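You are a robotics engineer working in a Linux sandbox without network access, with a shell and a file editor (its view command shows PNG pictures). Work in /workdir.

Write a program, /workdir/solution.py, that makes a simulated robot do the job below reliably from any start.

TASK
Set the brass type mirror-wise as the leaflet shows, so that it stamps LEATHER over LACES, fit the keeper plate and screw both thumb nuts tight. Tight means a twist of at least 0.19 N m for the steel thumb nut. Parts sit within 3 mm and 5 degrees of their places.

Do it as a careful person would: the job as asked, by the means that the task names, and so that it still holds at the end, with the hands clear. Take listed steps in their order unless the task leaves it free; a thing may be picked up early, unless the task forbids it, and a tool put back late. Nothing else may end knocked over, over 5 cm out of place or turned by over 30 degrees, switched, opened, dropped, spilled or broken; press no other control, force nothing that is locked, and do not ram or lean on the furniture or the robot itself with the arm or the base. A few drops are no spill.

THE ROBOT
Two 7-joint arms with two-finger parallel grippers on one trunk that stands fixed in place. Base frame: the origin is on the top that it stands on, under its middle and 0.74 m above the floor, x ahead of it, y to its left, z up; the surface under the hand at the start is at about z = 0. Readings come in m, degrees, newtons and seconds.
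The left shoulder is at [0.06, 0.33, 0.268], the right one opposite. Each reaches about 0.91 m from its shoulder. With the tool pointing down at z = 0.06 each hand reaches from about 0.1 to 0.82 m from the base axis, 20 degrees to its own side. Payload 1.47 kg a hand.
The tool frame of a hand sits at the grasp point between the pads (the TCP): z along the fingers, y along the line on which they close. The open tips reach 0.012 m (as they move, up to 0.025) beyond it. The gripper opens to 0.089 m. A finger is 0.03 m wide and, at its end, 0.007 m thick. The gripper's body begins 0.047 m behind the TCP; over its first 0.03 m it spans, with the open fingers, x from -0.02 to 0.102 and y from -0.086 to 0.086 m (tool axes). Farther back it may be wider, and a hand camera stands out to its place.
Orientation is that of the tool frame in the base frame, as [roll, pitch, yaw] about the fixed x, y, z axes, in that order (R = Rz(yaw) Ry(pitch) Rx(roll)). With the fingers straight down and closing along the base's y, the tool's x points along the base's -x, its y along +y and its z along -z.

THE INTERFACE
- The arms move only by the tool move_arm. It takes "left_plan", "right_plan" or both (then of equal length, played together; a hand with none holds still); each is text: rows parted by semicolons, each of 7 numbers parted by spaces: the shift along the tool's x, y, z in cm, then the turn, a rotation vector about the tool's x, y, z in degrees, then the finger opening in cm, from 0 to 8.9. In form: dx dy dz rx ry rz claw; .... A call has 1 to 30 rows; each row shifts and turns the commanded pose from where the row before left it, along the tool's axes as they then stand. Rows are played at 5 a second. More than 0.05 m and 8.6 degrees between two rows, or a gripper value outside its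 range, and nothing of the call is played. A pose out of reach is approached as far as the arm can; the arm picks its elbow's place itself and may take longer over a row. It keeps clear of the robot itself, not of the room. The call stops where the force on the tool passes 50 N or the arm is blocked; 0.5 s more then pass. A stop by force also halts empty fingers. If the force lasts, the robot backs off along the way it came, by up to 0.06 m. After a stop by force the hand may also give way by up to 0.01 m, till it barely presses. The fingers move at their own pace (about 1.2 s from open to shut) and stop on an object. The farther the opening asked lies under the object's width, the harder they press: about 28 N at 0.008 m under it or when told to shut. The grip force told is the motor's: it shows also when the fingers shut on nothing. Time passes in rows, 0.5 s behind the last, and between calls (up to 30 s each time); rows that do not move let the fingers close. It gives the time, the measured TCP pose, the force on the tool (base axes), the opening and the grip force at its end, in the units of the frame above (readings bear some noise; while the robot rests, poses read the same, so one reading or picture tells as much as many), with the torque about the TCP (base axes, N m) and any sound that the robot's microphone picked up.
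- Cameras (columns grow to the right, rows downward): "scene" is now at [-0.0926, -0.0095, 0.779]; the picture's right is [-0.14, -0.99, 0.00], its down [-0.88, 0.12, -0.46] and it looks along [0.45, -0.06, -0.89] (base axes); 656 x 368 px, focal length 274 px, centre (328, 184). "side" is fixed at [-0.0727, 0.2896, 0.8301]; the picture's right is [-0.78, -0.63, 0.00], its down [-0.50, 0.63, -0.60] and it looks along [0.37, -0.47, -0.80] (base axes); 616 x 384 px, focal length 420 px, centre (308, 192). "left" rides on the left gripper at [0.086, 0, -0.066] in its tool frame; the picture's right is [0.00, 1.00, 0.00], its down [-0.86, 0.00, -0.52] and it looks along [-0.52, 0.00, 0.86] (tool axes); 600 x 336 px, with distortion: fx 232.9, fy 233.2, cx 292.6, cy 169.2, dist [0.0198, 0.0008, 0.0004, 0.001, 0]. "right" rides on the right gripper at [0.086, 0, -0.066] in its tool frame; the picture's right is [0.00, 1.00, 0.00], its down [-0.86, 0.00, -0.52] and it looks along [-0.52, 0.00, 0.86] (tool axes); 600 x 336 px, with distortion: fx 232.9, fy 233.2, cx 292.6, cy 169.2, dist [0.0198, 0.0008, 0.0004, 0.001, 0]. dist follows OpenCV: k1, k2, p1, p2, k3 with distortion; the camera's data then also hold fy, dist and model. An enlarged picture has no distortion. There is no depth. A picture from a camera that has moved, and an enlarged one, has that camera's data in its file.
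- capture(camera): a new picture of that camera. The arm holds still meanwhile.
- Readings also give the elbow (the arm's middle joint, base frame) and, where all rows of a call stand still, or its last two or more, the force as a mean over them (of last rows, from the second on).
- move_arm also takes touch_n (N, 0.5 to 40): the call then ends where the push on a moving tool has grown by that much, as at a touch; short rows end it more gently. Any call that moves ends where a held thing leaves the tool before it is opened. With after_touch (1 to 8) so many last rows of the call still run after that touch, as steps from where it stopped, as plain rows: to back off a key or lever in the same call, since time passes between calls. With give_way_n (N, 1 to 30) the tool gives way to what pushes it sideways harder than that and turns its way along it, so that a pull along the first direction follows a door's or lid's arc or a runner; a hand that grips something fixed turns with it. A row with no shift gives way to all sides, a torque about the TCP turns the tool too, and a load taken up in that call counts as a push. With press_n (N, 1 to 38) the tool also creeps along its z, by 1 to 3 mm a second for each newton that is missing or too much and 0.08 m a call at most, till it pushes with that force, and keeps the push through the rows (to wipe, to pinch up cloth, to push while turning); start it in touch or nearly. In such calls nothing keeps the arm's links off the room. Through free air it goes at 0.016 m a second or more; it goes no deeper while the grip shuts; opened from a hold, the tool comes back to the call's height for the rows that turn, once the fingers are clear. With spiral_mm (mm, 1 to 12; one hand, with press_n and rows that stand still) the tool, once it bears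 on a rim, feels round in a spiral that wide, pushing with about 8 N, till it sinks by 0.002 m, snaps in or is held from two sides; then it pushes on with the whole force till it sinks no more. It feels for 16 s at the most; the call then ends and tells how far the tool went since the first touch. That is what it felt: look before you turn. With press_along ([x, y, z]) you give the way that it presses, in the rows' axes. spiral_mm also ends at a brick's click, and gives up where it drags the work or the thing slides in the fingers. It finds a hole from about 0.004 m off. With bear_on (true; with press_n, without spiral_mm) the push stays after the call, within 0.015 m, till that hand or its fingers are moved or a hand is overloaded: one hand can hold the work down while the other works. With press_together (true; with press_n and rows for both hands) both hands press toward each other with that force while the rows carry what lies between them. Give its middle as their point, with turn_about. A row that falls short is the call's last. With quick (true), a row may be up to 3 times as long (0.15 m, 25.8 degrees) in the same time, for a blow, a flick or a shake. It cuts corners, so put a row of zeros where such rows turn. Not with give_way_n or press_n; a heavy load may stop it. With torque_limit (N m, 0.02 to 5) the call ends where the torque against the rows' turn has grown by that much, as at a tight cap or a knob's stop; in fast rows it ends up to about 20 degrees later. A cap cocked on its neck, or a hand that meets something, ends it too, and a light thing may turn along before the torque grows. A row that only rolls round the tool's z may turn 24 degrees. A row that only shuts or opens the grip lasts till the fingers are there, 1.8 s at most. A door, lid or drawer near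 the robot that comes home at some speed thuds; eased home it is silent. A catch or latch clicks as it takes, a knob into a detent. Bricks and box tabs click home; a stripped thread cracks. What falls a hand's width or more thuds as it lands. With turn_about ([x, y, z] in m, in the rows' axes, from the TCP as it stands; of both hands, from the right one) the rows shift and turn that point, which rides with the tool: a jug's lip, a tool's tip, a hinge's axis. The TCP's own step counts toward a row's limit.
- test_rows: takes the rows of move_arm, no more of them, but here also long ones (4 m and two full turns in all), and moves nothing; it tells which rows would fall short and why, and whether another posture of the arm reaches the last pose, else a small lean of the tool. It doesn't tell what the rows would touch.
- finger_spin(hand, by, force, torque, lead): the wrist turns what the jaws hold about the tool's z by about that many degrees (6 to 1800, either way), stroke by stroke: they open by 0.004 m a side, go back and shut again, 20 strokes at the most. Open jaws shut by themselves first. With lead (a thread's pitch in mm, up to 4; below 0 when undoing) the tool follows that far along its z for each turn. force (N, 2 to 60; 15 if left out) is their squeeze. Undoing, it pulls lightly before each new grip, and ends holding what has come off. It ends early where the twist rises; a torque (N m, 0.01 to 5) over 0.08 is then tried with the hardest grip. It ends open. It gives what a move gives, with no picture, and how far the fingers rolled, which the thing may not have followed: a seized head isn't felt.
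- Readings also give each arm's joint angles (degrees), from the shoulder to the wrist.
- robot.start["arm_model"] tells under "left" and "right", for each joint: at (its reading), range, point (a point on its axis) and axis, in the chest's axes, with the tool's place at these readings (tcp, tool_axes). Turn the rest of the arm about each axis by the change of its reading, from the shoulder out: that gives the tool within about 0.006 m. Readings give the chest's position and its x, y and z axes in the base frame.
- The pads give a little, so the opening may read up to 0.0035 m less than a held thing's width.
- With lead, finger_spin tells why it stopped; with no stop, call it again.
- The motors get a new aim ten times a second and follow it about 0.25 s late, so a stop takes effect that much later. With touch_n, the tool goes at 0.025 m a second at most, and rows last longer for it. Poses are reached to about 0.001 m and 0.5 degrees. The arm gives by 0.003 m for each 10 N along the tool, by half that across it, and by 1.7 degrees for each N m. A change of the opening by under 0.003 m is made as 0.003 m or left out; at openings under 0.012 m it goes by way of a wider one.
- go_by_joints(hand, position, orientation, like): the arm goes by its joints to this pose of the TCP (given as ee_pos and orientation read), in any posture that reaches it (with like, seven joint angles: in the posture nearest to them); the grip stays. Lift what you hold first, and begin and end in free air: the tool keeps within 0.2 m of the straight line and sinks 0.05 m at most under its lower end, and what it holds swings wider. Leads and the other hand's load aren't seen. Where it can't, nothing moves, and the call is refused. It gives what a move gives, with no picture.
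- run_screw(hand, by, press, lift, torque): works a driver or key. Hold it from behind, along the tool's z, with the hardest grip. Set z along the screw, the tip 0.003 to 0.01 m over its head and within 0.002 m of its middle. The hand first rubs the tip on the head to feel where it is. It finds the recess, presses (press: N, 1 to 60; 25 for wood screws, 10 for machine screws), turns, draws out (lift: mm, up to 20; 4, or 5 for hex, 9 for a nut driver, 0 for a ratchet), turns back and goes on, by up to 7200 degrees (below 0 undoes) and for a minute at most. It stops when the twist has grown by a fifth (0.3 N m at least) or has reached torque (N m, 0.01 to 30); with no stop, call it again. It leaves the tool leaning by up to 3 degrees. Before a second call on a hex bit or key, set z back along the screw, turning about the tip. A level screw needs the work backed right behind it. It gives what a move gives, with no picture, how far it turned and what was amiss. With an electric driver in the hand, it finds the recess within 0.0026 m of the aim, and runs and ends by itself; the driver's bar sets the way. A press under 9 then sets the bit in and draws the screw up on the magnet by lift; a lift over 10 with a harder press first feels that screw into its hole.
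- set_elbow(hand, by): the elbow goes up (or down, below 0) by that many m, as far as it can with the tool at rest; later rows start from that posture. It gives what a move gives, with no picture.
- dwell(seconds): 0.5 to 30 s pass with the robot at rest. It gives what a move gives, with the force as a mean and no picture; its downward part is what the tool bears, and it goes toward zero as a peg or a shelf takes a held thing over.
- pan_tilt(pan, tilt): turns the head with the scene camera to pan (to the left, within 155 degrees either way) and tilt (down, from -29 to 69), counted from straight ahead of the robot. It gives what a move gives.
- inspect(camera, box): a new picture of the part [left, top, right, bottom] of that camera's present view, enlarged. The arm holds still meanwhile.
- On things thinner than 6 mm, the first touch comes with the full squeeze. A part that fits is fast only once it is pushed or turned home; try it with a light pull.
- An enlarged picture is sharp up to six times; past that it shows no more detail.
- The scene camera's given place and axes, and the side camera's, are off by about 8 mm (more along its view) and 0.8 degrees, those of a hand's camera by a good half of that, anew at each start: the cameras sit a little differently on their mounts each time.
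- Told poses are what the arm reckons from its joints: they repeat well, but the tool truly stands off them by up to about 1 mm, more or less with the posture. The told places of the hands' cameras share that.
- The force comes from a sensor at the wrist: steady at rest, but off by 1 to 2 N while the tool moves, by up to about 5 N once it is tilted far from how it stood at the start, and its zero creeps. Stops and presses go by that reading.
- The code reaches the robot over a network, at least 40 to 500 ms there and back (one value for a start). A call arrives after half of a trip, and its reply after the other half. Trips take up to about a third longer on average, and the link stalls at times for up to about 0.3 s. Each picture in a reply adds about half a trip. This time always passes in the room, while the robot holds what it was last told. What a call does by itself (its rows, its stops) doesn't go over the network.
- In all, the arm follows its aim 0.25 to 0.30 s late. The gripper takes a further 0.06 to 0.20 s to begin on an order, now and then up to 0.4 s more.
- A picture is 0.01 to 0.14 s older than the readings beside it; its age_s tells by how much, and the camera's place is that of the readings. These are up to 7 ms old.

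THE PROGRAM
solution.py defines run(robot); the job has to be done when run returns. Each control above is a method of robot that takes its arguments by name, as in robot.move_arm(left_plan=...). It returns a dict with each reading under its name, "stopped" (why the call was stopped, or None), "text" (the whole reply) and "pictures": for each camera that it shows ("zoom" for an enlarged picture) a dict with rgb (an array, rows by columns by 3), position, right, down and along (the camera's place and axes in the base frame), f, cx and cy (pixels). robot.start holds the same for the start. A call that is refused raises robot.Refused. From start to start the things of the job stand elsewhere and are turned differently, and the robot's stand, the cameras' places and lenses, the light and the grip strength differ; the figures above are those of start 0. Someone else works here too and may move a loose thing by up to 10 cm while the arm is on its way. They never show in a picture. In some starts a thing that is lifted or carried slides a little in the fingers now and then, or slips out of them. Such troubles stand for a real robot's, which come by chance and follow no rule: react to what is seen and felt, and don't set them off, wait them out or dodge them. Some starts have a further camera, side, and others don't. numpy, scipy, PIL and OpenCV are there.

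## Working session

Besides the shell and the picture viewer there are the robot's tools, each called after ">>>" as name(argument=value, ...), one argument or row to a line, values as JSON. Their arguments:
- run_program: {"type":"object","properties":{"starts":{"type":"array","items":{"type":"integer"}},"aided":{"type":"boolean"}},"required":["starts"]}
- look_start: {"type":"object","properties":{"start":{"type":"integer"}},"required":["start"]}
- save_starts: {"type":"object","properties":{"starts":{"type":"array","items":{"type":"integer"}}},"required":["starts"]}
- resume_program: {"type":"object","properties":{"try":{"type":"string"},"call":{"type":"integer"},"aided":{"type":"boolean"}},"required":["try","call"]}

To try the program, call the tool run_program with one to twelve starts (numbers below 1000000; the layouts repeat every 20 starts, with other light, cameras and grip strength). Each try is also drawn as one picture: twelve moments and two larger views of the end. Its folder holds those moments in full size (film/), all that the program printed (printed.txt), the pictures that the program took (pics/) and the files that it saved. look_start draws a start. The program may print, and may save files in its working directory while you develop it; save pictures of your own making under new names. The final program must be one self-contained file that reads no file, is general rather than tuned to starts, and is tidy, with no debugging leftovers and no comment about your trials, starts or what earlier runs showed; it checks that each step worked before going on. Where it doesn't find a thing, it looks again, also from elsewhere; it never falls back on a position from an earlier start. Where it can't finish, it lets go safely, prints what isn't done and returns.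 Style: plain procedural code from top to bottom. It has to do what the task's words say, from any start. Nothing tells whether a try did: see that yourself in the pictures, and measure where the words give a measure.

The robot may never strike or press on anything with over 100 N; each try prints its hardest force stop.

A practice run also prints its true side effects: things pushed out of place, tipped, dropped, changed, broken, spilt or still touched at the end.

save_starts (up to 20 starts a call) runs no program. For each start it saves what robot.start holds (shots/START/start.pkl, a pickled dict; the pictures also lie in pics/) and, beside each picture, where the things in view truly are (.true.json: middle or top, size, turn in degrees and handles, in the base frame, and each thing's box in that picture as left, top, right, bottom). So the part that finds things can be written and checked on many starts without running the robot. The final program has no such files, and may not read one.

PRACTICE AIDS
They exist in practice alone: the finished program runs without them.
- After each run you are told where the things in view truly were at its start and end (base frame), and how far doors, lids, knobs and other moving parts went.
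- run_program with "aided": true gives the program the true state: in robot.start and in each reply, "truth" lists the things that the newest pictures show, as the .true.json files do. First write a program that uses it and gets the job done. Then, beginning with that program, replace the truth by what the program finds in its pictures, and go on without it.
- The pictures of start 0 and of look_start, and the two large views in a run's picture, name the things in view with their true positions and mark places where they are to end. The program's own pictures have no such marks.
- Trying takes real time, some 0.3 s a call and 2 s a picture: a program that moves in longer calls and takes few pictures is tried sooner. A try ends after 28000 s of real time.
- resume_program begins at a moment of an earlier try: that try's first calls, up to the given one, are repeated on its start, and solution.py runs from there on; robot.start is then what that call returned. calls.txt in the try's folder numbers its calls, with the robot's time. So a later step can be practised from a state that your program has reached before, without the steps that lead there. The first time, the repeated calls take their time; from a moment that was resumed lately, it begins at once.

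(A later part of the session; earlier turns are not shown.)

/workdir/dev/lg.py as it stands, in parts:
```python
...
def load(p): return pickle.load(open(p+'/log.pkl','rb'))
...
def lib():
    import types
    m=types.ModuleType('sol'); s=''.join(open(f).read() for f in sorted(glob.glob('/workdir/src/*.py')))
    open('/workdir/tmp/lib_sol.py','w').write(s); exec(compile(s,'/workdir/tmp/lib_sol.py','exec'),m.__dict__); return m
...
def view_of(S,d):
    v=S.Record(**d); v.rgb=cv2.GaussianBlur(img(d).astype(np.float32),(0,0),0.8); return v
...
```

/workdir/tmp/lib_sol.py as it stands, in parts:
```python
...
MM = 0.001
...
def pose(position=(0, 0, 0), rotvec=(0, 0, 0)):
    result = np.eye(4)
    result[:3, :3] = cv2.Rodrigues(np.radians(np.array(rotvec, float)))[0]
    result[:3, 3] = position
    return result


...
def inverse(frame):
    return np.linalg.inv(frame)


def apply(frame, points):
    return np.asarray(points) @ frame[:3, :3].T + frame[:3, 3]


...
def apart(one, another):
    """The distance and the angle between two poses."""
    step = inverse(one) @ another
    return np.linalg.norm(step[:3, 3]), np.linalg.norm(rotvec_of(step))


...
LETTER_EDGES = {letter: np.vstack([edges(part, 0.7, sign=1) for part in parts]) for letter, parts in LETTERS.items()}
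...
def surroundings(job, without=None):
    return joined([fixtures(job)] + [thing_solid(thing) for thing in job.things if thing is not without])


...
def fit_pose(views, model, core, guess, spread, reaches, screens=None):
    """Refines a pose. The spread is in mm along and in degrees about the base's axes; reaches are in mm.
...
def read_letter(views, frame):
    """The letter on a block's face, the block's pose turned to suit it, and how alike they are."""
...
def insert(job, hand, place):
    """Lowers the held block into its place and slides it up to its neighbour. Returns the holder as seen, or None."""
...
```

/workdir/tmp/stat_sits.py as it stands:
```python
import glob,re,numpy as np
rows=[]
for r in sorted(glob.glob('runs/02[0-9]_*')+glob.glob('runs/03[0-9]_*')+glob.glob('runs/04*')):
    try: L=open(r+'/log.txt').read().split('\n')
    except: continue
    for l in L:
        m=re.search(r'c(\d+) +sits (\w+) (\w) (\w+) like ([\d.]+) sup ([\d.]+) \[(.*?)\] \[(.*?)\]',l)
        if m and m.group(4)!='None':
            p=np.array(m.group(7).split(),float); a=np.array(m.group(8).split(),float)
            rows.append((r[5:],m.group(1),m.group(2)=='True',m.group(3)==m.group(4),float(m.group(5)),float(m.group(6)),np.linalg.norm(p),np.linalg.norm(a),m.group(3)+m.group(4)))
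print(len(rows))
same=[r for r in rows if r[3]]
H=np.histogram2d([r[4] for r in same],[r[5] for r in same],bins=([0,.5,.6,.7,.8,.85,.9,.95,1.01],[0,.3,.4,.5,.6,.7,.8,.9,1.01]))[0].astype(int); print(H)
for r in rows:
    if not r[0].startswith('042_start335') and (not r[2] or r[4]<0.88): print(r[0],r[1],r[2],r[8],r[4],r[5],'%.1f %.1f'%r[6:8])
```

```bash
cd /workdir && cat dev/hook_log.py; grep -n "sits" runs/042_start335/log.txt | head -80
```

```text
import pickle, time, sys, traceback
np.set_printoptions(precision=1,suppress=True,linewidth=200)
LOG=[]; JT=open('joints.txt','w'); TXT=open('log.txt','w'); G={'depth':0,'calls':0}
def say(*a):
    j=G.get('job'); TXT.write('%6.1f c%-4d'%(j.reading['t'] if j else 0,G['calls'])+'  '*G['depth']+' '.join(str(x) for x in a)+'\n'); TXT.flush()
def P(f): return '%s %s'%(f[:3,3]*1000,rotvec_of(f))
def TH(t): return 'None' if t is None else '%s %s %s tilt%.0f yaw%.1f s%.2f'%(t.kind,t.letter,t.pose[:3,3]*1000,slant(t.pose[:3,2]),heading(t.pose[:3,0]),getattr(t,'score',0))
_mv=make_view
def make_view(picture,correction):
    v=_mv(picture,correction); v.png=cv2.imencode('.jpg',picture['rgb'],[1,95])[1]; v.call=G['calls']; G['views']=[v]; return v
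def wrapf(name,before=None,after=None):
    f=globals()[name]
    def g(*a,**k):
        if before: say(name,before(*a,**k)); G['depth']+=1
        try: r=f(*a,**k)
        finally:
            if before: G['depth']-=1
        if after:
            s=after(r,*a,**k)
            if s is not None: say('=',name,s)
        return r
    globals()[name]=g
def keepviews(tag,views,extra):
    LOG.append((tag,G['calls'],[{k:x for k,x in vars(v).items() if k!='rgb'} for v in views],extra))
def snap(j): return pickle.loads(pickle.dumps(Record(**{k:x for k,x in vars(j).items() if k not in('robot','reading','lenses')})))
_play=play
def play(job,hand,poses,opening=None,**o):
    r=_play(job,hand,poses,opening,**o); R=job.reading
    JT.write('%.0f c%d %s j %s el %s tcp %s yaw %.0f tilt %.0f st %.2f roll %.0f %s\n'%(R['t'],G['calls'],hand[0],np.round(R[hand+'_joint angles']).astype(int),np.round(np.array(R[hand+'_elbow'])*1000).astype(int),np.round(np.array(R[hand+'_ee_pos'])*1000).astype(int),swing_and_yaw(tool_pose(R,hand))[1],slant(-tool_pose(R,hand)[:3,2]),posture(hand,tool_pose(R,hand))[0],posture(hand,tool_pose(R,hand))[1][6],' '.join(l for l in R['text'].split('\n') if 'out of reach' in l)[:300])); JT.flush()
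    if r or (o and o.get('touch_n') not in (5,6)): say('  move',hand,o,'err',(np.array(R[hand+'_ee_pos'])-poses[-1][:3,3])*1000,'F',np.array(R[hand+'_contact_force']),'w%.1f'%(R[hand+'_grip_width']*1000),'TOUCH' if 'as much as was asked' in (r or '') else (r or '')[:110])
    return r
wrapf('cross',after=lambda r,*a,**k: r and r[:150])
wrapf('work_on',lambda j,p:p.name)
wrapf('review_type',lambda j:'',lambda r,j:r)
wrapf('drag',lambda j,t:TH(t))
wrapf('track_holder',None,lambda r,j:P(inverse(j.bench)@j.holder))
wrapf('rearrange',lambda j,t:TH(t))
wrapf('put_down',lambda j,h:h)
wrapf('overviews',lambda j,b:b)
_sh=still_held
def still_held(job,hand):
    had=job.arms[hand].load; r=_sh(job,hand)
    if had and not r: say('LOST',had.kind,job.lost_at*1000)
    return r
wrapf('examine',after=lambda r,j,s,*a,**k:'%s -> %s'%(s[:2]*1000,TH(r)))
wrapf('examine_plate',after=lambda r,j,s,*a:TH(r))
wrapf('look_at',after=lambda r,j,s,*a,**k:keepviews('look',r,(s,snap(j))))
wrapf('pick',lambda j,t,g:'%s | %s w%.0f open%.0f tilt%.0f cost%.1f held %s'%(TH(t),g.hand,g.width*1000,g.opening*1000,slant(-g.tool[:3,2]),g.cost,g.held[:3,3]*1000),lambda r,j,t,g:'%s w%.1f'%(r,j.reading[g.hand+'_grip_width']*1000))
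_lih=look_in_hand
def look_in_hand(job,hand):
    a=job.arms[hand]; h0=a.grip.held; s=snap(job); r=_lih(job,hand); keepviews('inhand',G['views'][-1:],(hand,s,a.grip.held))
    say('in hand',r,'shift',(a.grip.held[:3,3]-h0[:3,3])*1000,'rot',rotvec_of(a.grip.held@inverse(h0)),'sup %.2f'%G['sup'],TR(a.load.kind,(G['views'][-1].tool@a.grip.held)[:3,3])); return r
def TR(kind,p):
    T=[np.array(t.get('centre',t.get('top'))) for t in G.get('truth',[]) if kind in t['name']]
    if not T: return ''
    d=min((t-p for t in T),key=np.linalg.norm); return 'TRUE-EST %s'%(d@G['job'].holder[:3,:3]*1000)
_fe=fit_edges
def fit_edges(*a,**k):
    r=_fe(*a,**k); G['sup']=r[1]; return r
_hv=hand_view
def hand_view(job,hand,target,span):
    v=_hv(job,hand,target,span)
    who=sys._getframe(1).f_code.co_name
    if who in('pick','work_on','sight_holder'): keepviews(who,[v],(hand,target,snap(job)))
    return v
wrapf('sight_holder',after=lambda r,j,h,*a:'None' if r is None else P(inverse(j.arms[h].holder)@r)+' sup %.2f '%G['sup']+TR('holder',apply(r,(0.039,0,0))))
wrapf('insert',None,lambda r,*a:'FAILED' if r is None else None)
wrapf('start_nut',lambda j,h,s:s,lambda r,*a:r)
wrapf('tighten',lambda j,h,*a:h,lambda r,*a:r)
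wrapf('nut_on_stud',None,lambda r,*a:TH(r))
wrapf('lower_plate',lambda j,h:h,lambda r,*a:r)
_si=sits_in
_rl=read_letter
def read_letter(*a):
    G['rl']=_rl(*a); return G['rl']
def sits_in(views,place,holder):
    r=_si(views,place,holder); l,f,k=G['rl']
    say('sits',r,place.letter,l,'like %.2f sup %.2f'%(k,G['sup']),P(inverse(holder@place.local)@f))
    return r
_nj=new_job
class Counter:
    def __init__(s,r): s.r=r; s.start=r.start; s.Refused=r.Refused
    def __getattr__(s,n):
        f=getattr(s.r,n)
        def g(**k):
            if G['calls']>3300: raise RuntimeError('call limit')
            G['calls']+=1; R=f(**k)
            if R.get('truth'): G['truth']=R['truth']
            for line in R['text'].split('\n'):
                if any(w in line for w in('sound','heard','thud','crack','click')): say('  SOUND',line[:150])
            if 'right_elbow' in R and G.get('job') and G['job'].holder is not None: G['elbow']=min(G.get('elbow',0),R['right_elbow'][1]-G['job'].holder[1,3])
            if n=='go_by_joints': h=k['hand']; JT.write('%.0f c%d HOP %s j %s like %s %s\n'%(R['t'],G['calls'],h[0],np.round(R[h+'_joint angles']).astype(int),np.round(k['like']).astype(int),R['stopped']))
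            if n=='finger_spin': h=k['hand']; say('spin',k,'z %.1f'%(R[h+'_ee_pos'][2]*1000),np.array(R[h+'_ee_pos'][:2])*1000,'j7',R[h+'_joint angles'][6],R['stopped'],{x:R[x] for x in R if not x.startswith(('left','right','chest','head')) and x not in('text','pictures','truth','t','stopped')},R['text'].split('\n')[-1][:200])
            return R
        return g
def new_job(robot):
    G['job']=_nj(robot); return G['job']
_run=run
def print(*a):
    if sys.exc_info()[0] not in (None,RuntimeError): say('Error',traceback.format_exc())
    say('PRINT',*a); __import__('builtins').print(*a)
def run(robot):
    t0=time.process_time()
    try: _run(Counter(robot))
    except Exception:
        say(traceback.format_exc()); print(traceback.format_exc()[-500:])
    finally:
        say('end cpu %.0f elbow %.2f peak MB %d'%(time.process_time()-t0,G.get('elbow',0),__import__('resource').getrusage(0).ru_maxrss/1024))
        pickle.dump((LOG,snap(G['job'])),open('log.pkl','wb'))
26: 390.1 c266   sits True L L like 0.98 sup 0.72 [-0.3  0.2 -0. ] [-0.2 -0.1  0.2]
35: 433.7 c296   sits True E E like 0.96 sup 1.00 [-0.4 -0.3  0. ] [-0.1 -0.2 -0.1]
44: 477.6 c325   sits True A A like 0.97 sup 1.00 [-0.5 -0.8  0.1] [0.  0.3 0. ]
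53: 520.6 c354   sits True T T like 0.97 sup 0.73 [-0.1  0.2  0. ] [-0.1 -0.2  0.1]
80: 723.9 c466   sits True H H like 0.97 sup 0.64 [-0.5  0.5  0. ] [-0.1 -0.1  0.2]
89: 771.5 c497   sits True E E like 0.97 sup 1.00 [-0.3 -0.4  0. ] [0.  0.2 0.2]
98: 814.0 c525   sits True R R like 0.97 sup 1.00 [-1.1  0.2 -0. ] [-0.1  0.2  0.8]
107: 860.4 c555   sits True L L like 0.97 sup 1.00 [-0.8 -0.6  0.1] [0.1 0.1 0.3]
116: 905.9 c584   sits True A A like 0.97 sup 1.00 [-0.7 -0.7  0.1] [ 0.   0.3 -0.1]
125: 951.3 c613   sits True C C like 0.97 sup 1.00 [-0.4 -0.2  0. ] [-0.1 -0.2  0.2]
152:1121.1 c717   sits True E E like 0.96 sup 1.00 [-0.9  0.3 -0. ] [-0.2 -0.2  0.2]
161:1166.6 c745   sits True S S like 0.97 sup 1.00 [-1.4 -0.5  0.1] [ 0.1  0.1 -0.1]
164:1186.5 c761   sits False L None like 0.00 sup 1.00 [-0.9 -0.   0. ] [-0.  -0.1 -0.3]
165:1186.5 c761   sits True E E like 0.98 sup 0.88 [-0.6 -0.2 -0.4] [-0.  -0.2  0.2]
166:1186.5 c761   sits True A A like 0.98 sup 0.70 [-1.   0.1 -0.2] [0.2 0.1 0.1]
167:1186.5 c761   sits True T T like 0.98 sup 0.60 [-1.  -0.1 -0.2] [-0.5  0.   0.1]
168:1186.5 c761   sits False H H like 0.97 sup 0.56 [-0.9 -0.2  0. ] [-0.2  0.1 -0. ]
169:1186.5 c761   sits True E E like 0.97 sup 0.92 [-1.2 -0.  -0.3] [-0.3  0.3  0.5]
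170:1186.5 c761   sits True R R like 0.95 sup 0.86 [-1.6 -0.1 -0.3] [-0.2  0.2  0.4]
171:1186.5 c761   sits True L L like 0.98 sup 0.75 [-1.  -0.6  0.2] [-0.  -0.2  0.1]
172:1186.5 c761   sits True A A like 0.98 sup 0.82 [-1.  -0.4 -0.1] [0.1 0.1 0.1]
173:1186.5 c761   sits True C C like 0.97 sup 0.86 [-0.9 -0.3 -0.1] [ 0.  -0.1 -0.6]
174:1186.5 c761   sits True E E like 0.97 sup 0.90 [-1.   0.1 -0.2] [-0.1  0.1 -0. ]
175:1186.5 c761   sits True S S like 0.95 sup 0.86 [-1.9 -0.  -0.2] [ 0.3 -0.2  0.3]
176:1198.0 c770   sits False L L like 0.99 sup 0.58 [-1.2 -0.3 -0.1] [ 0.1  0.2 -0.1]
177:1198.0 c770   sits False H H like 0.97 sup 0.47 [-0.5 -0.4  0.1] [-0.1  0.1  0. ]
178:1208.6 c779   sits False L None like 0.00 sup 0.00 [-0.  0.  0.] [-0.  0. -0.]
179:1208.6 c779   sits False H H like 0.98 sup 0.57 [-1.1 -0.3  0. ] [ 0.1 -0.1 -0.1]
245:1643.8 c1018  sits True L L like 0.96 sup 1.00 [-0.4 -0.5  0. ] [0.1 0.2 0.1]
254:1688.5 c1046  sits True E E like 0.96 sup 1.00 [-0.2 -0.9  0. ] [-0.   0.3  0. ]
263:1731.7 c1075  sits True A A like 0.97 sup 1.00 [-0.5 -0.2  0. ] [0.  0.3 0.2]
272:1775.3 c1104  sits True T T like 0.97 sup 1.00 [-0.3 -0.5  0. ] [-0.   0.1  0.1]
281:1815.4 c1132  sits True H H like 0.97 sup 1.00 [ 0.1 -0.3 -0. ] [ 0.  -0.1  0.2]
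290:1860.9 c1162  sits True E E like 0.98 sup 1.00 [-0.5 -0.6  0. ] [0.  0.1 0. ]
299:1900.7 c1188  sits True R R like 0.97 sup 1.00 [-1.1 -1.3  0. ] [ 0.  -0.   0.2]
302:1922.5 c1205  sits False L None like 0.00 sup 1.00 [-0.8 -0.2  0. ] [-0.  -0.1 -0.2]
303:1922.5 c1205  sits True E E like 0.98 sup 0.88 [-0.6 -0.4 -0.5] [ 0.  -0.3  0.2]
304:1922.5 c1205  sits True A A like 0.98 sup 0.74 [-0.9  0.4  0.2] [-0.1  0.1 -0.3]
305:1922.5 c1205  sits False T T like 0.98 sup 0.57 [-1.   0.   0.1] [-0.1  0.1 -0. ]
306:1922.5 c1205  sits False H H like 0.97 sup 0.56 [-0.9  0.3  0.1] [-0.1  0.  -0. ]
307:1922.5 c1205  sits True E E like 0.97 sup 0.84 [-0.8 -0.4 -0.6] [-0.4  0.1  0.2]
308:1922.5 c1205  sits True R R like 0.95 sup 0.66 [-1.8  0.1  0. ] [ 0.   0.3 -0.1]
309:1922.5 c1205  sits True L L like 0.99 sup 0.66 [-0.8  0.4 -0.1] [-0.  -0.1  0.2]
310:1922.5 c1205  sits True A A like 0.98 sup 0.69 [-1.   0.2  0.2] [-0.1  0.1 -0.2]
311:1922.5 c1205  sits True C C like 0.97 sup 0.65 [-0.7 -0.  -0.1] [-0.2 -0.1  0.2]
312:1922.5 c1205  sits True E E like 0.97 sup 0.84 [-1.  -0.4 -0.5] [-0.1  0.1  0.3]
313:1922.5 c1205  sits True S S like 0.95 sup 0.87 [-1.8 -0.4 -0.3] [0.3 0.1 0.3]
314:1933.0 c1214  sits False L L like 0.98 sup 0.55 [-1.  -0.7 -0.2] [ 0.2  0.1 -0.2]
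315:1933.0 c1214  sits False T T like 0.98 sup 0.50 [-0.3 -0.3  0.3] [-0.1  0.2 -0.1]
316:1933.0 c1214  sits False H H like 0.97 sup 0.56 [-0.4 -0.7 -0. ] [0.  0.2 0.1]
317:1943.2 c1223  sits False L None like 0.00 sup 0.00 [0. 0. 0.] [0. 0. 0.]
318:1943.2 c1223  sits True T T like 0.98 sup 0.60 [-0.8  0.1  0.1] [-0.1 -0.   0. ]
319:1943.2 c1223  sits False H H like 0.98 sup 0.59 [-0.8  0.2  0.1] [-0.1  0.1  0. ]
388:2400.1 c1476    sits False L None like 0.00 sup 1.00 [-0.8 -0.3  0. ] [-0.  -0.1 -0.2]
389:2400.1 c1476    sits True L L like 0.99 sup 0.73 [-1.  -0.4  0.1] [ 0.  -0.2  0.2]
390:2400.1 c1476    sits True A A like 0.98 sup 0.80 [-1.1 -0.5 -0.2] [-0.1  0.1  0.1]
391:2400.1 c1476    sits True C C like 0.97 sup 0.88 [-0.9 -0.5 -0.2] [-0.  -0.1 -0.5]
392:2400.1 c1476    sits True E E like 0.97 sup 0.93 [-1.1 -0.4 -0.3] [0.  0.  0.1]
393:2400.1 c1476    sits True S S like 0.95 sup 0.86 [-1.6 -0.3 -0.3] [ 0.4 -0.1 -0.2]
394:2411.1 c1485    sits True L L like 0.98 sup 0.55 [-0.6 -0.5  0.1] [ 0.2 -0.1  0.1]
404:2456.0 c1513  sits True E E like 0.96 sup 1.00 [ 0.  -0.7 -0. ] [ 0.1  0.1 -0. ]
413:2498.4 c1542  sits True A A like 0.97 sup 1.00 [-0.4 -0.4  0. ] [0.  0.3 0.2]
422:2541.7 c1571  sits True T T like 0.97 sup 1.00 [-0.4 -0.6  0. ] [0.  0.2 0.2]
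431:2584.4 c1600  sits True H H like 0.98 sup 1.00 [ 0.2 -0.6 -0. ] [ 0.  -0.2 -0. ]
440:2631.2 c1630  sits True E E like 0.97 sup 1.00 [-0.  -0.6 -0. ] [0.  0.2 0.1]
449:2669.9 c1654  sits True R R like 0.97 sup 1.00 [-1.3 -0.4  0. ] [ 0.  -0.1  0.3]
452:2690.6 c1671  sits False L None like 0.00 sup 1.00 [-0.8 -0.2  0. ] [-0.  -0.1 -0.2]
453:2690.6 c1671  sits True E E like 0.98 sup 0.88 [-0.5 -0.4 -0.5] [ 0.2 -0.3  0.3]
454:2690.6 c1671  sits True A A like 0.98 sup 0.68 [-1.2 -0.7 -0.1] [0.3 0.3 0.1]
455:2690.6 c1671  sits False T T like 0.98 sup 0.60 [-0.9 -0.8 -0. ] [-0.1  0.1  0.1]
456:2690.6 c1671  sits False H H like 0.98 sup 0.57 [-0.9 -0.6  0. ] [-0.   0.2  0.2]
457:2690.6 c1671  sits True E E like 0.97 sup 0.86 [-1.  -0.5 -0.4] [0.  0.3 0.3]
458:2690.6 c1671  sits True R R like 0.95 sup 0.82 [-2.2 -0.2 -0.3] [-0.1  0.2  0.2]
459:2690.6 c1671  sits True L L like 0.98 sup 0.64 [-1.  -0.6  0.1] [ 0.1 -0.2  0.2]
460:2690.6 c1671  sits True A A like 0.98 sup 0.69 [-1.3 -0.7  0. ] [ 0.3  0.3 -0. ]
461:2690.6 c1671  sits True C C like 0.97 sup 0.82 [-1.  -0.5 -0.2] [-0.1 -0.1 -0.5]
462:2690.6 c1671  sits True E E like 0.97 sup 0.91 [-1.2 -0.4 -0.3] [0.2 0.2 0.1]
463:2690.6 c1671  sits True S S like 0.95 sup 0.82 [-1.6 -0.3 -0.3] [ 0.4 -0.2  0.3]
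464:2701.3 c1680  sits True L L like 0.98 sup 0.70 [-0.6 -0.1  0.2] [ 0.  -0.1  0.1]
465:2701.3 c1680  sits False T T like 0.98 sup 0.52 [-0.4 -0.4  0.1] [-0.1  0.1 -0.1]
```

```bash
cd /workdir && cat src/b_type.py | sed -n 1,13p; sed -n 136,170p src/b_type.py; cat src/8_stock.py src/c_plate.py src/d_nuts.py src/e_run.py
```

```text
# ---------------------------------------------------------------- setting the type

def type_places():
    """The places of the letters in the order of setting. As the type is mirrored, a word runs from right to left."""
    places = []
    for word, x, half_length in ROWS:
        for k, letter in enumerate(word):
            local = pose((x, -half_length + (2 * k + 1) * BLOCK_HALF[0], BLOCK_HALF[2] - SLOT_DEPTH), (0, 0, -90))
            places.append(Record(letter=letter, local=local, word=word, last=k == len(word) - 1, block=None, tries=0,
                                 name=f"letter {k + 1} of {word}"))
    return places


        else:
            release(job, grip.hand, 4 * MM)
            block.done, block.pose, place.block = True, job.holder @ place.local, block
            job.things.append(block)
            view = hand_view(job, grip.hand, block.pose[:3, 3], 0.09)
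            if not job.holder_in_doubt and sits_in([view], place, holder):
                return
        take_stock(job, "block")
        review_type(job)


def set_type(job):
    plate_of(job)
    take_stock(job, "block", "nut")
    while True:
        place = next((place for place in job.places if place.block is None), None)
        if place is None and stray_on_holder(job) is None and review_type(job):
            return
        place = place or job.places[-1]
        place.tries += 1
        if place.tries > 30:
            raise RuntimeError(f"{place.name} does not go into its place")
        take_stock(job, "block")
        if stray_on_holder(job) is not None:
            rearrange(job, stray_on_holder(job))
        elif place.block is None:
            work_on(job, place)


# ---------------------------------------------------------------- keeping track of the things

def hand_cost(job, hand, tool, strain):
    """How unwelcome it is to bring this hand to a pose; more so where something went wrong near it before."""
    arm = job.arms[hand]
    setbacks = sum(2 if np.trace(past[:3, :3].T @ tool[:3, :3]) > 2.8 else 0.4
                   for past in arm.setbacks if np.hypot(*(past - tool)[:2, 3]) < 0.04)
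    return (0.5 * (arm.parked and not job.arms[other(hand)].parked) + apart(arm.aim, tool)[1] / 360
            + 32 * max(0, strain - 0.75) ** 2 + setbacks)


def look_at(job, spot, standpoints, span, hands=HANDS):
    """Views of a spot from whichever hand suits; standpoints say where the spot is to lie in the tool's frame."""
    options = []
    for hand in hands:
        for yaw, tilt, spread in ((y, t, s) for y in range(0, 360, 30) for t in (0, 20, -20, 40) for s in (1, 0.5)):
            goals = [tool_down(spot, yaw, tilt) @ pose(np.multiply(point, (-1, -spread, -1))) for point in standpoints]
            strain = max(strain_at(hand, goal) for goal in goals)
            if strain < 1:
                cost = max(hand_cost(job, hand, goal, strain) for goal in goals)
                options.append((cost + abs(tilt) / 25 + 1 / spread, hand, goals))
    tries = 0
    for _, hand, goals in sorted(options, key=RATING):
        if clearance(goals, hand_solid(OPEN), obstacles(job, hand)).min() > 0.015:
            if apart(job.arms[hand].aim, goals[-1])[0] < apart(job.arms[hand].aim, goals[0])[0]:
                goals.reverse()
            views = [hand_view(job, hand, spot, span) for goal in goals if not travel(job, hand, goal, OPEN)]
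            tries += 1
            if len(views) > len(goals) / 2 or tries > 3:
                return views
    return []


def lacking(job):
    return [kind for kind, count in COUNTS.items()
            for _ in range(count - sum(thing.kind == kind for thing in job.things))]


def identify(job, views, spot, reach):
    """The block or nut that the views show near a spot, or None."""
    found = find_block(job, views, spot, reach, BLOCK_RESTS)
    if found is None or found.score < (1 if found.letter else 1.13):
        rivals = [found, find_nut(job, views, spot, reach)]
        if rivals[1] is None and max(brass_near(job, view, spot, reach) for view in views) > BRASS_AREA / 2:
            rivals.append(find_block(job, views, spot, reach, BLOCK_LEANS))
        found = max(filter(None, rivals), key=lambda thing: thing.score, default=None)
    return found


def examine(job, spot, reach=0.02, expected=None):
    """Looks closely at a spot, and enters and returns the block or nut that lies there, if one is lacking.

    A nut is taken to lie the same way round as the expected pose.
    """
    views = look_at(job, spot, CLOSE_LOOKS, 0.08 + 2 * reach)
    thing = identify(job, views, spot, reach) if views else None
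    if thing is None or thing.kind not in lacking(job):
        return None
    if reach > 0.02 and np.hypot(*(thing.pose[:3, 3] - spot)[:2]) > 0.018:  # it lies at the edge of the views
        return examine(job, thing.pose[:3, 3])
    if thing.kind == "nut" and expected is not None and thing.pose[:3, 2] @ expected[:3, 2] < -0.5:
        thing.pose = thing.pose @ turn(y=180)
    job.things.append(thing)
    return thing


def forget(job, thing):
    job.things = [known for known in job.things if known is not thing]


def look_again(job, thing):
    """Replaces what is known of a thing by what is seen at its place now."""
    forget(job, thing)
    if thing.kind == "plate":
        examine_plate(job, thing.pose[:3, 3])
    else:
        examine(job, thing.pose[:3, 3], expected=thing.pose)


def examine_plate(job, spot):
    views = look_at(job, spot, WIDE_LOOKS, 0.42)
    plate = find_plate(job, views, spot, 0.12) if views else None
    if plate is not None:
        job.things.append(plate)
    return plate


def overviews(job, by_hand):
    """Wide views of the whole bench, one after another: from the head, or from the hands."""
    if by_hand:
        for x, y in ((-0.1, -0.3), (0.1, -0.3), (0.12, 0), (-0.13, 0), (0.1, 0.3), (-0.1, 0.3)):
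            yield from look_at(job, apply(job.bench, (x, y, -0.02)), WIDE_LOOKS[:1], 0.5)
    else:
        for hand in HANDS:
            park(job, hand)
        yield from [scene_view(job, apply(job.bench, (0.02, y, -0.02)), 0.72) for y in (-0.2, 0.2)]


def plate_of(job):
    """The keeper plate; it is searched for if its place is not known."""
    for thing in job.things:
        if thing.kind == "plate":
            return thing
    lost_at, job.lost_at = job.lost_at, None
    if lost_at is not None and examine_plate(job, np.array([*lost_at[:2], HOLDER_TOP])):
        return plate_of(job)
    middle = apply(job.bench, (-0.05, 0, 0))
    for by_hand in (False, True):
        for view in overviews(job, by_hand):
            glimpse = find_plate(job, [view], middle, 0.25)
            plate = glimpse and examine_plate(job, glimpse.pose[:3, 3])
            if plate:
                return plate
    raise RuntimeError("the keeper plate is not to be found")


def striking_spots(job, by_hand, least):
    """Places that stand out in wide views by a least weight, as (place, reach)."""
    visited = []
    for view in overviews(job, by_hand):
        spots = [spot for weight, spot in find_spots(job, view) if weight > least]
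        count = len(lacking(job))
        for spot in sorted(spots[:count], key=lambda place: place[1]) + spots[count:]:
            known = [thing.pose[:3, 3] for thing in job.things] + visited
            if all(np.hypot(*(spot - place)[:2]) > 0.016 for place in known):
                visited.append(spot)
                yield spot, 0.03 if by_hand else 0.02


def spots_on_work(job):
    """Places on the holder and on the plate, where wide views don't tell what lies there."""
    for frame in (job.holder, plate_of(job).pose):
        yield from ((apply(frame, (0, y, 0.005)), 0.04) for y in (-0.075, 0, 0.075))


def resurvey(job):
    """Looks again where the holder and the loose plate are, as what falls may knock them aside."""
    track_holder(job)
    if not plate_of(job).done:
        look_again(job, plate_of(job))
    plate_of(job)


def likely_spots(job):
    """Places to look for what is lacking, as (place, reach), from the likely to the far-fetched."""
    lost_at, job.lost_at = job.lost_at, None
    if lost_at is not None:
        resurvey(job)
        yield np.array([*lost_at[:2], 0.025]), 0.035
    for _ in range(2):
        yield from striking_spots(job, False, 0.33)
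    if lost_at is not None:
        yield from spots_on_work(job)
    yield from striking_spots(job, True, 0.33)
    resurvey(job)
    yield from spots_on_work(job)
    for by_hand, least in ((False, 0.14), (True, 0.2)):
        yield from striking_spots(job, by_hand, least)


def take_stock(job, *kinds):
    """Searches, ever more thoroughly, until all things of these kinds are known."""
    spots = likely_spots(job)
    while set(kinds) & set(lacking(job)):
        spot = next(spots, None)
        if spot is None:
            return
        examine(job, *spot)


def track_holder(job):
    """Looks whether the holder has been shifted; if so, all that is set in it has gone along."""
    views = look_at(job, job.holder[:3, 3], WIDE_LOOKS, 0.42)
    if not views:
        return
    job.holder_in_doubt = False
    known = job.arms[views[0].hand].holder
    guesses = [known @ turn(z=yaw) for yaw in range(-40, 41, 2)]
    guess = best_matches(views, np.vstack([HOLDER_OUTLINE, HOLDER_HANDLE]), None, guesses, (0.11, 0.11), 2 * MM)[0][1]
    screens = joined([thing_solid(thing) for thing in job.things if not thing.done])
    fits = [fit_pose(views, HOLDER_OUTLINE, None, start, (3, 3, 0.01, 0.01, 0.01, 2), (4, 3, 2, 1.2), screens)
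            for start in (known, guess)]
    seen, support = max(fits, key=SUPPORT)
    distance, angle = apart(known, seen)
    if support > 0.7 and (distance > MM or angle > 0.5):
        step = seen @ inverse(known)
        job.holder = step @ job.holder
        for arm in job.arms.values():
            arm.holder = step @ arm.holder
        for thing in job.things:
            thing.pose = step @ thing.pose if thing.done else thing.pose


# ---------------------------------------------------------------- the keeper plate

def lower_plate(job, hand):
    """Lowers the held plate over the type and the studs. Tells whether it got down to the holder."""
    arm = job.arms[hand]

    def tool_at(x=0, y=0, z=0):
        return holder @ pose((x, y, z)) @ PLATE_SEAT @ inverse(arm.grip.held)

    def is_down():
        return job.reading[hand + "_ee_pos"][2] - tool_at()[2, 3] < reach + 2.5 * MM

    for _ in range(3):
        holder = arm.holder
        stopped = travel(job, hand, tool_at(-0.05, 0.035 * np.sign(arm.grip.held[0, 1]), 0.035))
        if not still_held(job, hand) or stopped or not look_in_hand(job, hand):
            return False
        holder = sight_holder(job, hand, job.holder[:3, 3], 0.35)
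        if holder is None or slant(-arm.grip.held[:3, 2]) > 15:
            return False
        reach = max(0, (holder @ PLATE_SEAT)[2, 3] - PLATE_HALF[2]  # the fingers may stand out below the plate
                    - corners(placed(tool_at(), finger_solid(arm.grip.width)))[..., 2].min())
        if not (slide(job, hand, tool_at(z=0.03), stride=0.015, rest=1) or settle(job, hand, tool_at(z=0.02))):
            slide(job, hand, tool_at(z=reach - 2 * MM), stride=MM, touch_n=7)
            if not is_down() and still_held(job, hand):
                feel_for_fit(job, hand)
            if is_down() and still_held(job, hand):
                return True
        if not still_held(job, hand):
            return False
        lift(job, hand, 0.025)
    return False


def put_plate_back(job, hand):
    """Lays the plate, if it is still held, down on its rails."""
    arm = job.arms[hand]
    if still_held(job, hand):
        tool = plate_rest(job, arm.aim @ arm.grip.held) @ inverse(arm.grip.held)
        travel(job, hand, raised(tool, 0.04))
    if still_held(job, hand):
        slide(job, hand, raised(arm.aim, tool[2, 3] - arm.aim[2, 3] - 0.012), stride=1.5 * MM, touch_n=5)
        release(job, hand)


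def plate_seated(job, plate):
    offset = inverse(job.holder @ PLATE_SEAT) @ plate.pose
    return np.hypot(*offset[:2, 3]) < 3 * MM and offset[2, 3] < 1.8 * MM and np.linalg.norm(rotvec_of(offset)) < 1.5


def fit_plate(job):
    for _ in range(12):
        plate = plate_of(job)
        if job.holder_in_doubt:
            track_holder(job)
        if plate_seated(job, plate) and review_type(job):
            plate.done, plate.pose = True, job.holder @ PLATE_SEAT
            return
        ready = all(place.block for place in job.places) and stray_on_holder(job) is None
        grip = fitting = plan_grip(job, plate, suits_studs(job)) if ready else None
        if grip is None and not (ready and apart(plate.pose, plate_rest(job, plate.pose))[0] < 5 * MM):
            grip = plan_grip(job, plate, suits_rails(job, plate))
        if grip is None:
            rearrange(job, plate)
        elif pick(job, plate, grip):
            if fitting and lower_plate(job, grip.hand):
                release(job, grip.hand)
                examine_plate(job, job.holder[:3, 3])
            elif still_held(job, grip.hand):
                put_plate_back(job, grip.hand)
                set_type(job)
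    raise RuntimeError("the keeper plate does not go on")


# ---------------------------------------------------------------- the thumb nuts

THREAD_START = 7 * MM  # a nut that has found the stud stands no higher over the plate


def nut_seat(holder, side, height=0.0):
    """Where a nut is when it lies at a height over the plate, on the stud at one side."""
    return apply(holder, (0, side * STUD_Y, 2 * PLATE_HALF[2] + NUT_HALF[2] + height))


def spinning_attitude(hand, point):
    """The tool's attitude, straight down, that leaves the wrist room to turn either way."""
    yaw = min(range(0, 360, 5), key=lambda angle: abs(posture(hand, tool_down(point, angle))[1][6]))
    return tool_down((0, 0, 0), yaw)


def start_nut(job, hand, side):
    """Lowers the held nut over the end of a stud. Tells whether it came to bear on the thread."""
    arm = job.arms[hand]
    attitude = spinning_attitude(hand, nut_seat(job.holder, side))

    def tool_at(height):
        return moved_to(attitude, nut_seat(holder, side, height) - apply(attitude, arm.grip.held[:3, 3]))

    def offset():
        return (tool_pose(job.reading, hand) - tool_at(0))[:3, 3]

    for _ in range(3):
        holder = arm.holder
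        stopped = travel(job, hand, tool_at(0.035))
        if not still_held(job, hand) or stopped or not look_in_hand(job, hand) or arm.grip.held[2, 2] > -0.995:
            return False
        holder = sight_holder(job, hand, nut_seat(job.holder, 0.7 * side), 0.17)
        if holder is None:
            return False
        if not (slide(job, hand, tool_at(0.014), stride=3 * MM, touch_n=5) or settle(job, hand, tool_at(0.014))):
            slide(job, hand, tool_at(0), stride=0.8 * MM, touch_n=5)
            if offset()[2] > THREAD_START and still_held(job, hand):
                feel_for_fit(job, hand)
            if not still_held(job, hand):
                return False
            if offset()[2] < 2.5 * MM:  # it sinks to the plate unturned, so it is the wrong way round
                arm.grip.held = arm.grip.held @ turn(y=180)
            elif offset()[2] < THREAD_START + MM and np.hypot(*offset()[:2]) < 3.5 * MM:
                return True
        lift(job, hand, 0.025)
    return False


def spinning_pose(tool):
    """The tool set upright, at the height where its pads reach a nut anywhere on the stud."""
    upright = level(tool @ turn(y=180)) @ turn(y=180)
    return moved_to(upright, (*tool[:2, 3], HOLDER_TOP + 2 * PLATE_HALF[2] + 3.5 * MM + fingertip(2 * NUT_HALF[0])))


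def tighten(job, hand, turns):
    """Turns the nut between the fingers, a turn at a time, until the wrist has twice felt the twist asked for.

    Returns "tight" then, "free" if all the turns met no twist, and otherwise None.
    """
    arm, stops, torques = job.arms[hand], [], [NUT_TORQUE] * turns + LESSER_TORQUES
    for torque in torques:
        job.reading = job.robot.finger_spin(hand=hand, by=360, lead=1, torque=torque)
        arm.aim, arm.load = tool_pose(job.reading, hand), None
        stops.append(job.reading["stopped"] or "")
        set_grip(job, hand, SPINNING_OPENING)
        tight = sum("torque asked" in stop for stop in stops) == 2
        if tight or "nothing" in stops[-1] or slide(job, hand, spinning_pose(arm.aim), stride=MM, touch_n=6):
            break
    job.holder_in_doubt = True  # the twist may turn it a little
    lift(job, hand, 0.05)
    unwinding = np.linspace(0, SIDE[hand] * job.reading[hand + "_joint angles"][6], 11)
    play(job, hand, [arm.aim @ turn(z=angle) for angle in unwinding])
    return "tight" if tight else "free" if stops == [""] * len(torques) else None


def nut_on_stud(job, side):
    """The nut that sits on a stud, or None."""
    views = look_at(job, nut_seat(job.holder, side), CLOSE_LOOKS, 0.12)
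    if not views:
        return None
    holder = job.arms[views[0].hand].holder
    guesses = [pose(nut_seat(holder, side, height * MM)) for height in (0, 3, 6, 9)]
    guesses += [guess for _, guess in best_matches(views, NUT_EDGES, NUT_CORE, guesses, (4 * MM, 4 * MM), MM)]
    nut = best_nut(job, views, guesses, (1.5, 1.5, 1.5, 4, 4, 0.01))
    return nut if nut and np.hypot(*(nut.pose[:3, 3] - nut_seat(holder, side))[:2]) < 4.5 * MM else None


def return_to_nut(job, nut):
    """Puts the open fingers of the nearer hand round a nut on its stud. Returns that hand, or None."""
    middle = nut.pose[:3, 3]
    hand = min(HANDS, key=lambda name: np.linalg.norm(middle - shoulder(name)))
    tool = spinning_pose(moved_to(spinning_attitude(hand, middle), middle))
    stopped = (travel(job, hand, raised(tool, 0.035), SPINNING_OPENING) or settle(job, hand, raised(tool, 0.025))
               or slide(job, hand, tool, stride=2 * MM, touch_n=6))
    return None if stopped else hand


def bring_nut(job, side):
    """Takes one step toward getting a loose nut onto a stud. Returns the hand that holds it there, or None."""
    take_stock(job, "nut")
    loose = [thing for thing in job.things if thing.kind == "nut" and not thing.done]
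    if not loose:
        raise RuntimeError("a thumb nut is not to be found")
    seat = nut_seat(job.holder, side)
    nut = stray_on_holder(job) or min(loose, key=lambda thing: -side * thing.pose[1, 3])
    grip = plan_grip(job, nut, suits_spinning(seat))
    if grip is None:
        rearrange(job, nut)
    elif pick(job, nut, grip):
        if start_nut(job, grip.hand, side):
            return grip.hand
        put_down(job, grip.hand)
        job.holder_in_doubt = True
    return None


def fit_nut(job, side):
    outcome, was_down = None, False
    for _ in range(30):
        if job.holder_in_doubt:
            track_holder(job)
        seat = nut_seat(job.holder, side)
        job.things = [thing for thing in job.things if np.hypot(*(thing.pose[:3, 3] - seat)[:2]) > 4 * MM]
        nut = nut_on_stud(job, side) if "nut" in lacking(job) else None
        height = np.inf if nut is None else nut.pose[2, 3] - seat[2]
        down = height < 1.5 * MM
        if down and outcome == "tight":
            nut.done = True
            job.things.append(nut)
            return
        wrong_way = down and was_down and outcome == "free"
        if height < THREAD_START + MM and not wrong_way:
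            hand = return_to_nut(job, nut)
        else:
            if nut is not None:
                nut.pose = nut.pose @ turn(y=180 * wrong_way)
                job.things.append(nut)
            hand, down = bring_nut(job, side), False
        outcome, was_down = hand and tighten(job, hand, 3 if down else 9), down
    raise RuntimeError("a thumb nut does not get tight")


# ---------------------------------------------------------------- the job

def let_go(job, hand):
    """Sets down whatever a hand still holds, and takes the hand out of the way."""
    arm = job.arms[hand]
    for lay_down in (put_plate_back if arm.load and arm.load.kind == "plate" else put_down, lower_here, park):
        try:
            if job.leaflet is not None and (lay_down is park or arm.load is not None):
                lay_down(job, hand)
        except Exception as trouble:
            print(f"The {hand} hand: {trouble}.")


def lower_here(job, hand):
    """Lowers the load straight down until it touches, and releases it."""
    arm = job.arms[hand]
    slide(job, hand, moved_to(arm.aim, (*arm.aim[:2, 3], 0.02)), stride=3 * MM, touch_n=4)
    release(job, hand)


def run(robot):
    job = new_job(robot)
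    steps = [("finding the work", lambda: set_up(job)),
             ("setting the type", lambda: set_type(job)),
             ("fitting the keeper plate", lambda: fit_plate(job)),
             ("tightening the right thumb nut", lambda: fit_nut(job, -1)),
             ("tightening the left thumb nut", lambda: fit_nut(job, 1))]
    for k, (_, step) in enumerate(steps):
        try:
            step()
        except Exception as trouble:
            print(f"Stopped, as {trouble}. Not done: {', '.join(name for name, _ in steps[k:])}.")
            break
    else:
        print("The type is set, the keeper plate is on and both thumb nuts are tight.")
    for hand in sorted(HANDS, key=lambda name: job.arms[name].load is None):
        let_go(job, hand)
```

```bash
cd /workdir && ls runs/042_start335 runs/042_start327 | head -40; python3 tmp/stat_sits.py | head -80
```

```text
runs/042_start327:
calls.txt
film
film.png
joints.txt
log.pkl
log.txt
pics
printed.txt
solution.py

runs/042_start335:
calls.txt
film
film.png
joints.txt
log.pkl
log.txt
pics
printed.txt
solution.py
4134
[[   0    1    1    0    0    0    0    0]
 [   0    0    1    0    0    0    0    0]
 [   2    0    2    3    0    1    0    0]
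 [   0    0    0    0    0    0    0    2]
 [   0    1    0    0    0    0    0    2]
 [   0    0    2    0    2    0    0    8]
 [   0    1    3    2    2    2    6   38]
 [   5    4   61   91  143  300  375 3053]]
023_start23 1121 False LT 0.52 0.47 1.6 179.8
023_start23 1137 False LT 0.72 0.49 0.7 179.5
023_start23 1146 False LT 0.71 0.5 0.6 179.6
024_start35 116 False LT 0.86 0.48 1.2 179.9
025_start213 321 False AL 0.65 0.1 1.3 179.8
025_start213 338 False AL 0.41 0.15 2.5 179.7
025_start213 347 False AL 0.41 0.16 2.4 179.6
025_start213 356 False AL 0.48 0.11 1.4 179.7
025_start217 353 False AA 0.62 0.23 0.7 0.2
025_start217 369 False AL 0.44 0.19 0.1 179.6
025_start217 378 False AL 0.45 0.21 0.1 179.8
025_start217 387 False AL 0.49 0.2 0.5 179.2
025_start218 316 True EE 0.87 1.0 0.6 0.2
025_start219 344 True AA 0.81 1.0 1.1 0.3
025_start219 464 True RR 0.78 1.0 1.0 0.2
026_start227 442 True LL 0.84 1.0 0.4 0.4
027_start248 488 False RR 0.94 0.58 2.7 0.8
027_start248 506 False RR 0.95 0.6 2.6 0.8
027_start255 1051 True EE 0.86 1.0 1.0 0.1
032_start266 780 False TT 0.99 0.43 2.1 0.3
032_start266 789 False TT 0.99 0.38 1.9 0.2
032_start266 798 False TL 0.84 0.44 0.3 179.8
032_start269 326 True EE 0.79 1.0 0.8 0.5
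032_start269 945 False HH 0.98 0.58 0.5 0.5
032_start269 1927 False AA 0.6 0.49 0.1 0.2
032_start269 1927 False TE 0.36 0.16 3.5 91.5
032_start269 1927 False HT 0.48 0.37 0.4 89.8
032_start269 1936 False AA 0.63 0.59 0.2 0.4
032_start269 1936 False TL 0.46 0.19 1.2 179.4
032_start269 1936 False HH 0.9 0.34 0.5 0.2
032_start269 1945 False AA 0.65 0.72 0.8 0.2
032_start269 1945 False TL 0.58 0.1 2.6 178.6
032_start269 1945 False HH 0.62 0.52 0.9 0.2
032_start269 2146 False AA 0.96 1.0 2.9 0.5
032_start269 2163 False AA 0.98 0.75 2.7 0.4
032_start269 2172 False AA 0.98 0.87 3.0 0.2
032_start269 2181 False AA 0.65 0.17 0.5 0.6
032_start274 941 False LH 0.4 0.41 0.4 0.3
032_start274 941 False EE 0.63 0.45 0.6 0.2
032_start274 950 False LL 0.42 0.42 0.5 0.1
032_start274 950 False EE 0.59 0.42 1.4 0.4
032_start274 959 False LL 0.34 0.35 1.0 0.4
032_start274 959 False EE 0.66 0.51 0.9 0.6
033_start296 592 False LT 0.84 0.45 1.3 179.1
039_start306 619 False EE 0.85 0.6 1.7 0.3
039_start306 638 True EE 0.85 0.62 2.0 0.3
039_start306 875 False AA 0.98 1.0 3.2 0.3
039_start306 891 False AA 0.98 0.19 1.4 0.5
039_start306 900 False AL 0.42 0.26 0.1 179.0
039_start306 910 False AL 0.38 0.22 0.2 90.4
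041_start331 874 True AA 0.86 0.98 0.6 0.2
042_start326 805 True CC 0.87 1.0 0.8 0.2
042_start326 898 True EE 0.85 1.0 1.0 0.3
042_start327 1007 False AA 0.98 0.22 0.7 0.1
042_start327 1522 False TT 0.98 0.52 1.6 0.3
042_start327 1814 False HH 0.98 0.51 0.4 180.0
042_start327 2044 False HH 0.98 0.57 0.3 179.9
042_start327 2077 False LL 0.95 0.37 0.1 0.2
042_start327 2077 False AA 0.94 0.4 0.5 0.5
042_start327 2077 False TT 0.94 0.45 0.9 0.2
042_start327 2077 False HH 0.96 0.49 0.6 179.9
042_start327 2077 False EE 0.99 0.59 1.0 0.1
042_start327 2077 False AA 0.93 0.4 0.5 0.5
042_start327 2077 False CC 0.87 0.41 0.6 0.3
042_start327 2077 False EE 0.85 0.4 0.1 0.4
042_start327 2077 False SS 0.82 0.38 1.8 0.4
042_start327 2086 False TT 0.95 0.43 0.9 0.2
042_start327 2086 False AA 0.95 0.48 0.5 0.4
042_start327 2095 False RR 0.98 0.55 1.8 0.2
042_start327 2167 False TT 0.95 0.49 0.7 0.2
042_start327 2167 False HH 0.97 0.5 0.8 179.9
```

```bash
cd /workdir && cat > tmp/t_sits.py <<'EOF'
import sys,glob,collections,pickle; sys.path.insert(0,'dev')
from lg import *
S=lib(); MM=S.MM
import __main__; __main__.Record=S.Record
np.set_printoptions(precision=2,suppress=True,linewidth=200)
out=[]
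for r in sorted(sum((glob.glob('runs/'+p) for p in sys.argv[2:]),[])):
    try: L,J=load(r)
    except Exception as e: continue
    for tag,c,vs,extra in L:
        if tag!='look' or len(vs)<2: continue
        spot,j=extra
        loc=S.apply(S.inverse(j.holder),spot)
        if not (abs(loc[0])<1e-4 and abs(loc[2]-0.016)<1e-4 and min(abs(loc[1]-y) for y in (0,.03,-.03))<1e-4): continue
        views=[view_of(S,v) for v in vs]
        holder,_=S.fit_pose(views,S.HOLDER_OUTLINE,None,j.arms[views[0].hand].holder,(1,1,.01,.01,.01,.3),(2,1.2,.8),S.surroundings(j))
        for p in j.places:
            if p.block is None: continue
            nominal=holder@p.local; row=[r[5:],c,round(loc[1],2),p.name,p.letter]
            for re in ((2,1.2,.8,.5),(2,1.2,.8,.8),(2,1.2,1,1)):
                fits=[S.fit_pose(views,S.LETTER_EDGES[p.letter],None,nominal@S.pose((-s,0,0)),(1.5,1.5,.3,1,1,2),re) for s in (0,1.6*MM)]
                f,s=max(fits,key=S.SUPPORT); l,t,k=S.read_letter(views,f)
                row.append((s,l,k,S.apart(f,nominal)[0]*1000,S.apart(f,nominal)[1],S.apart(t,nominal)[1]))
            out.append(row)
pickle.dump(out,open(sys.argv[1],'wb'))
EOF
(timeout 550 python3 tmp/t_sits.py tmp/sits_a.pkl '042_start335' '042_start327' '032_start266' '039_start306' &
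timeout 550 python3 tmp/t_sits.py tmp/sits_b.pkl '032_start269' '032_start274' '025_start213' '025_start217' '023_start23' '027_start248' '042_start32[0-6]' ; wait); ls -la tmp/sits_*.pkl
```

```text
-rw-r--r-- 1 agent agent 241346 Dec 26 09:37 tmp/sits_a.pkl
-rw-r--r-- 1 agent agent 385179 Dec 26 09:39 tmp/sits_b.pkl
```

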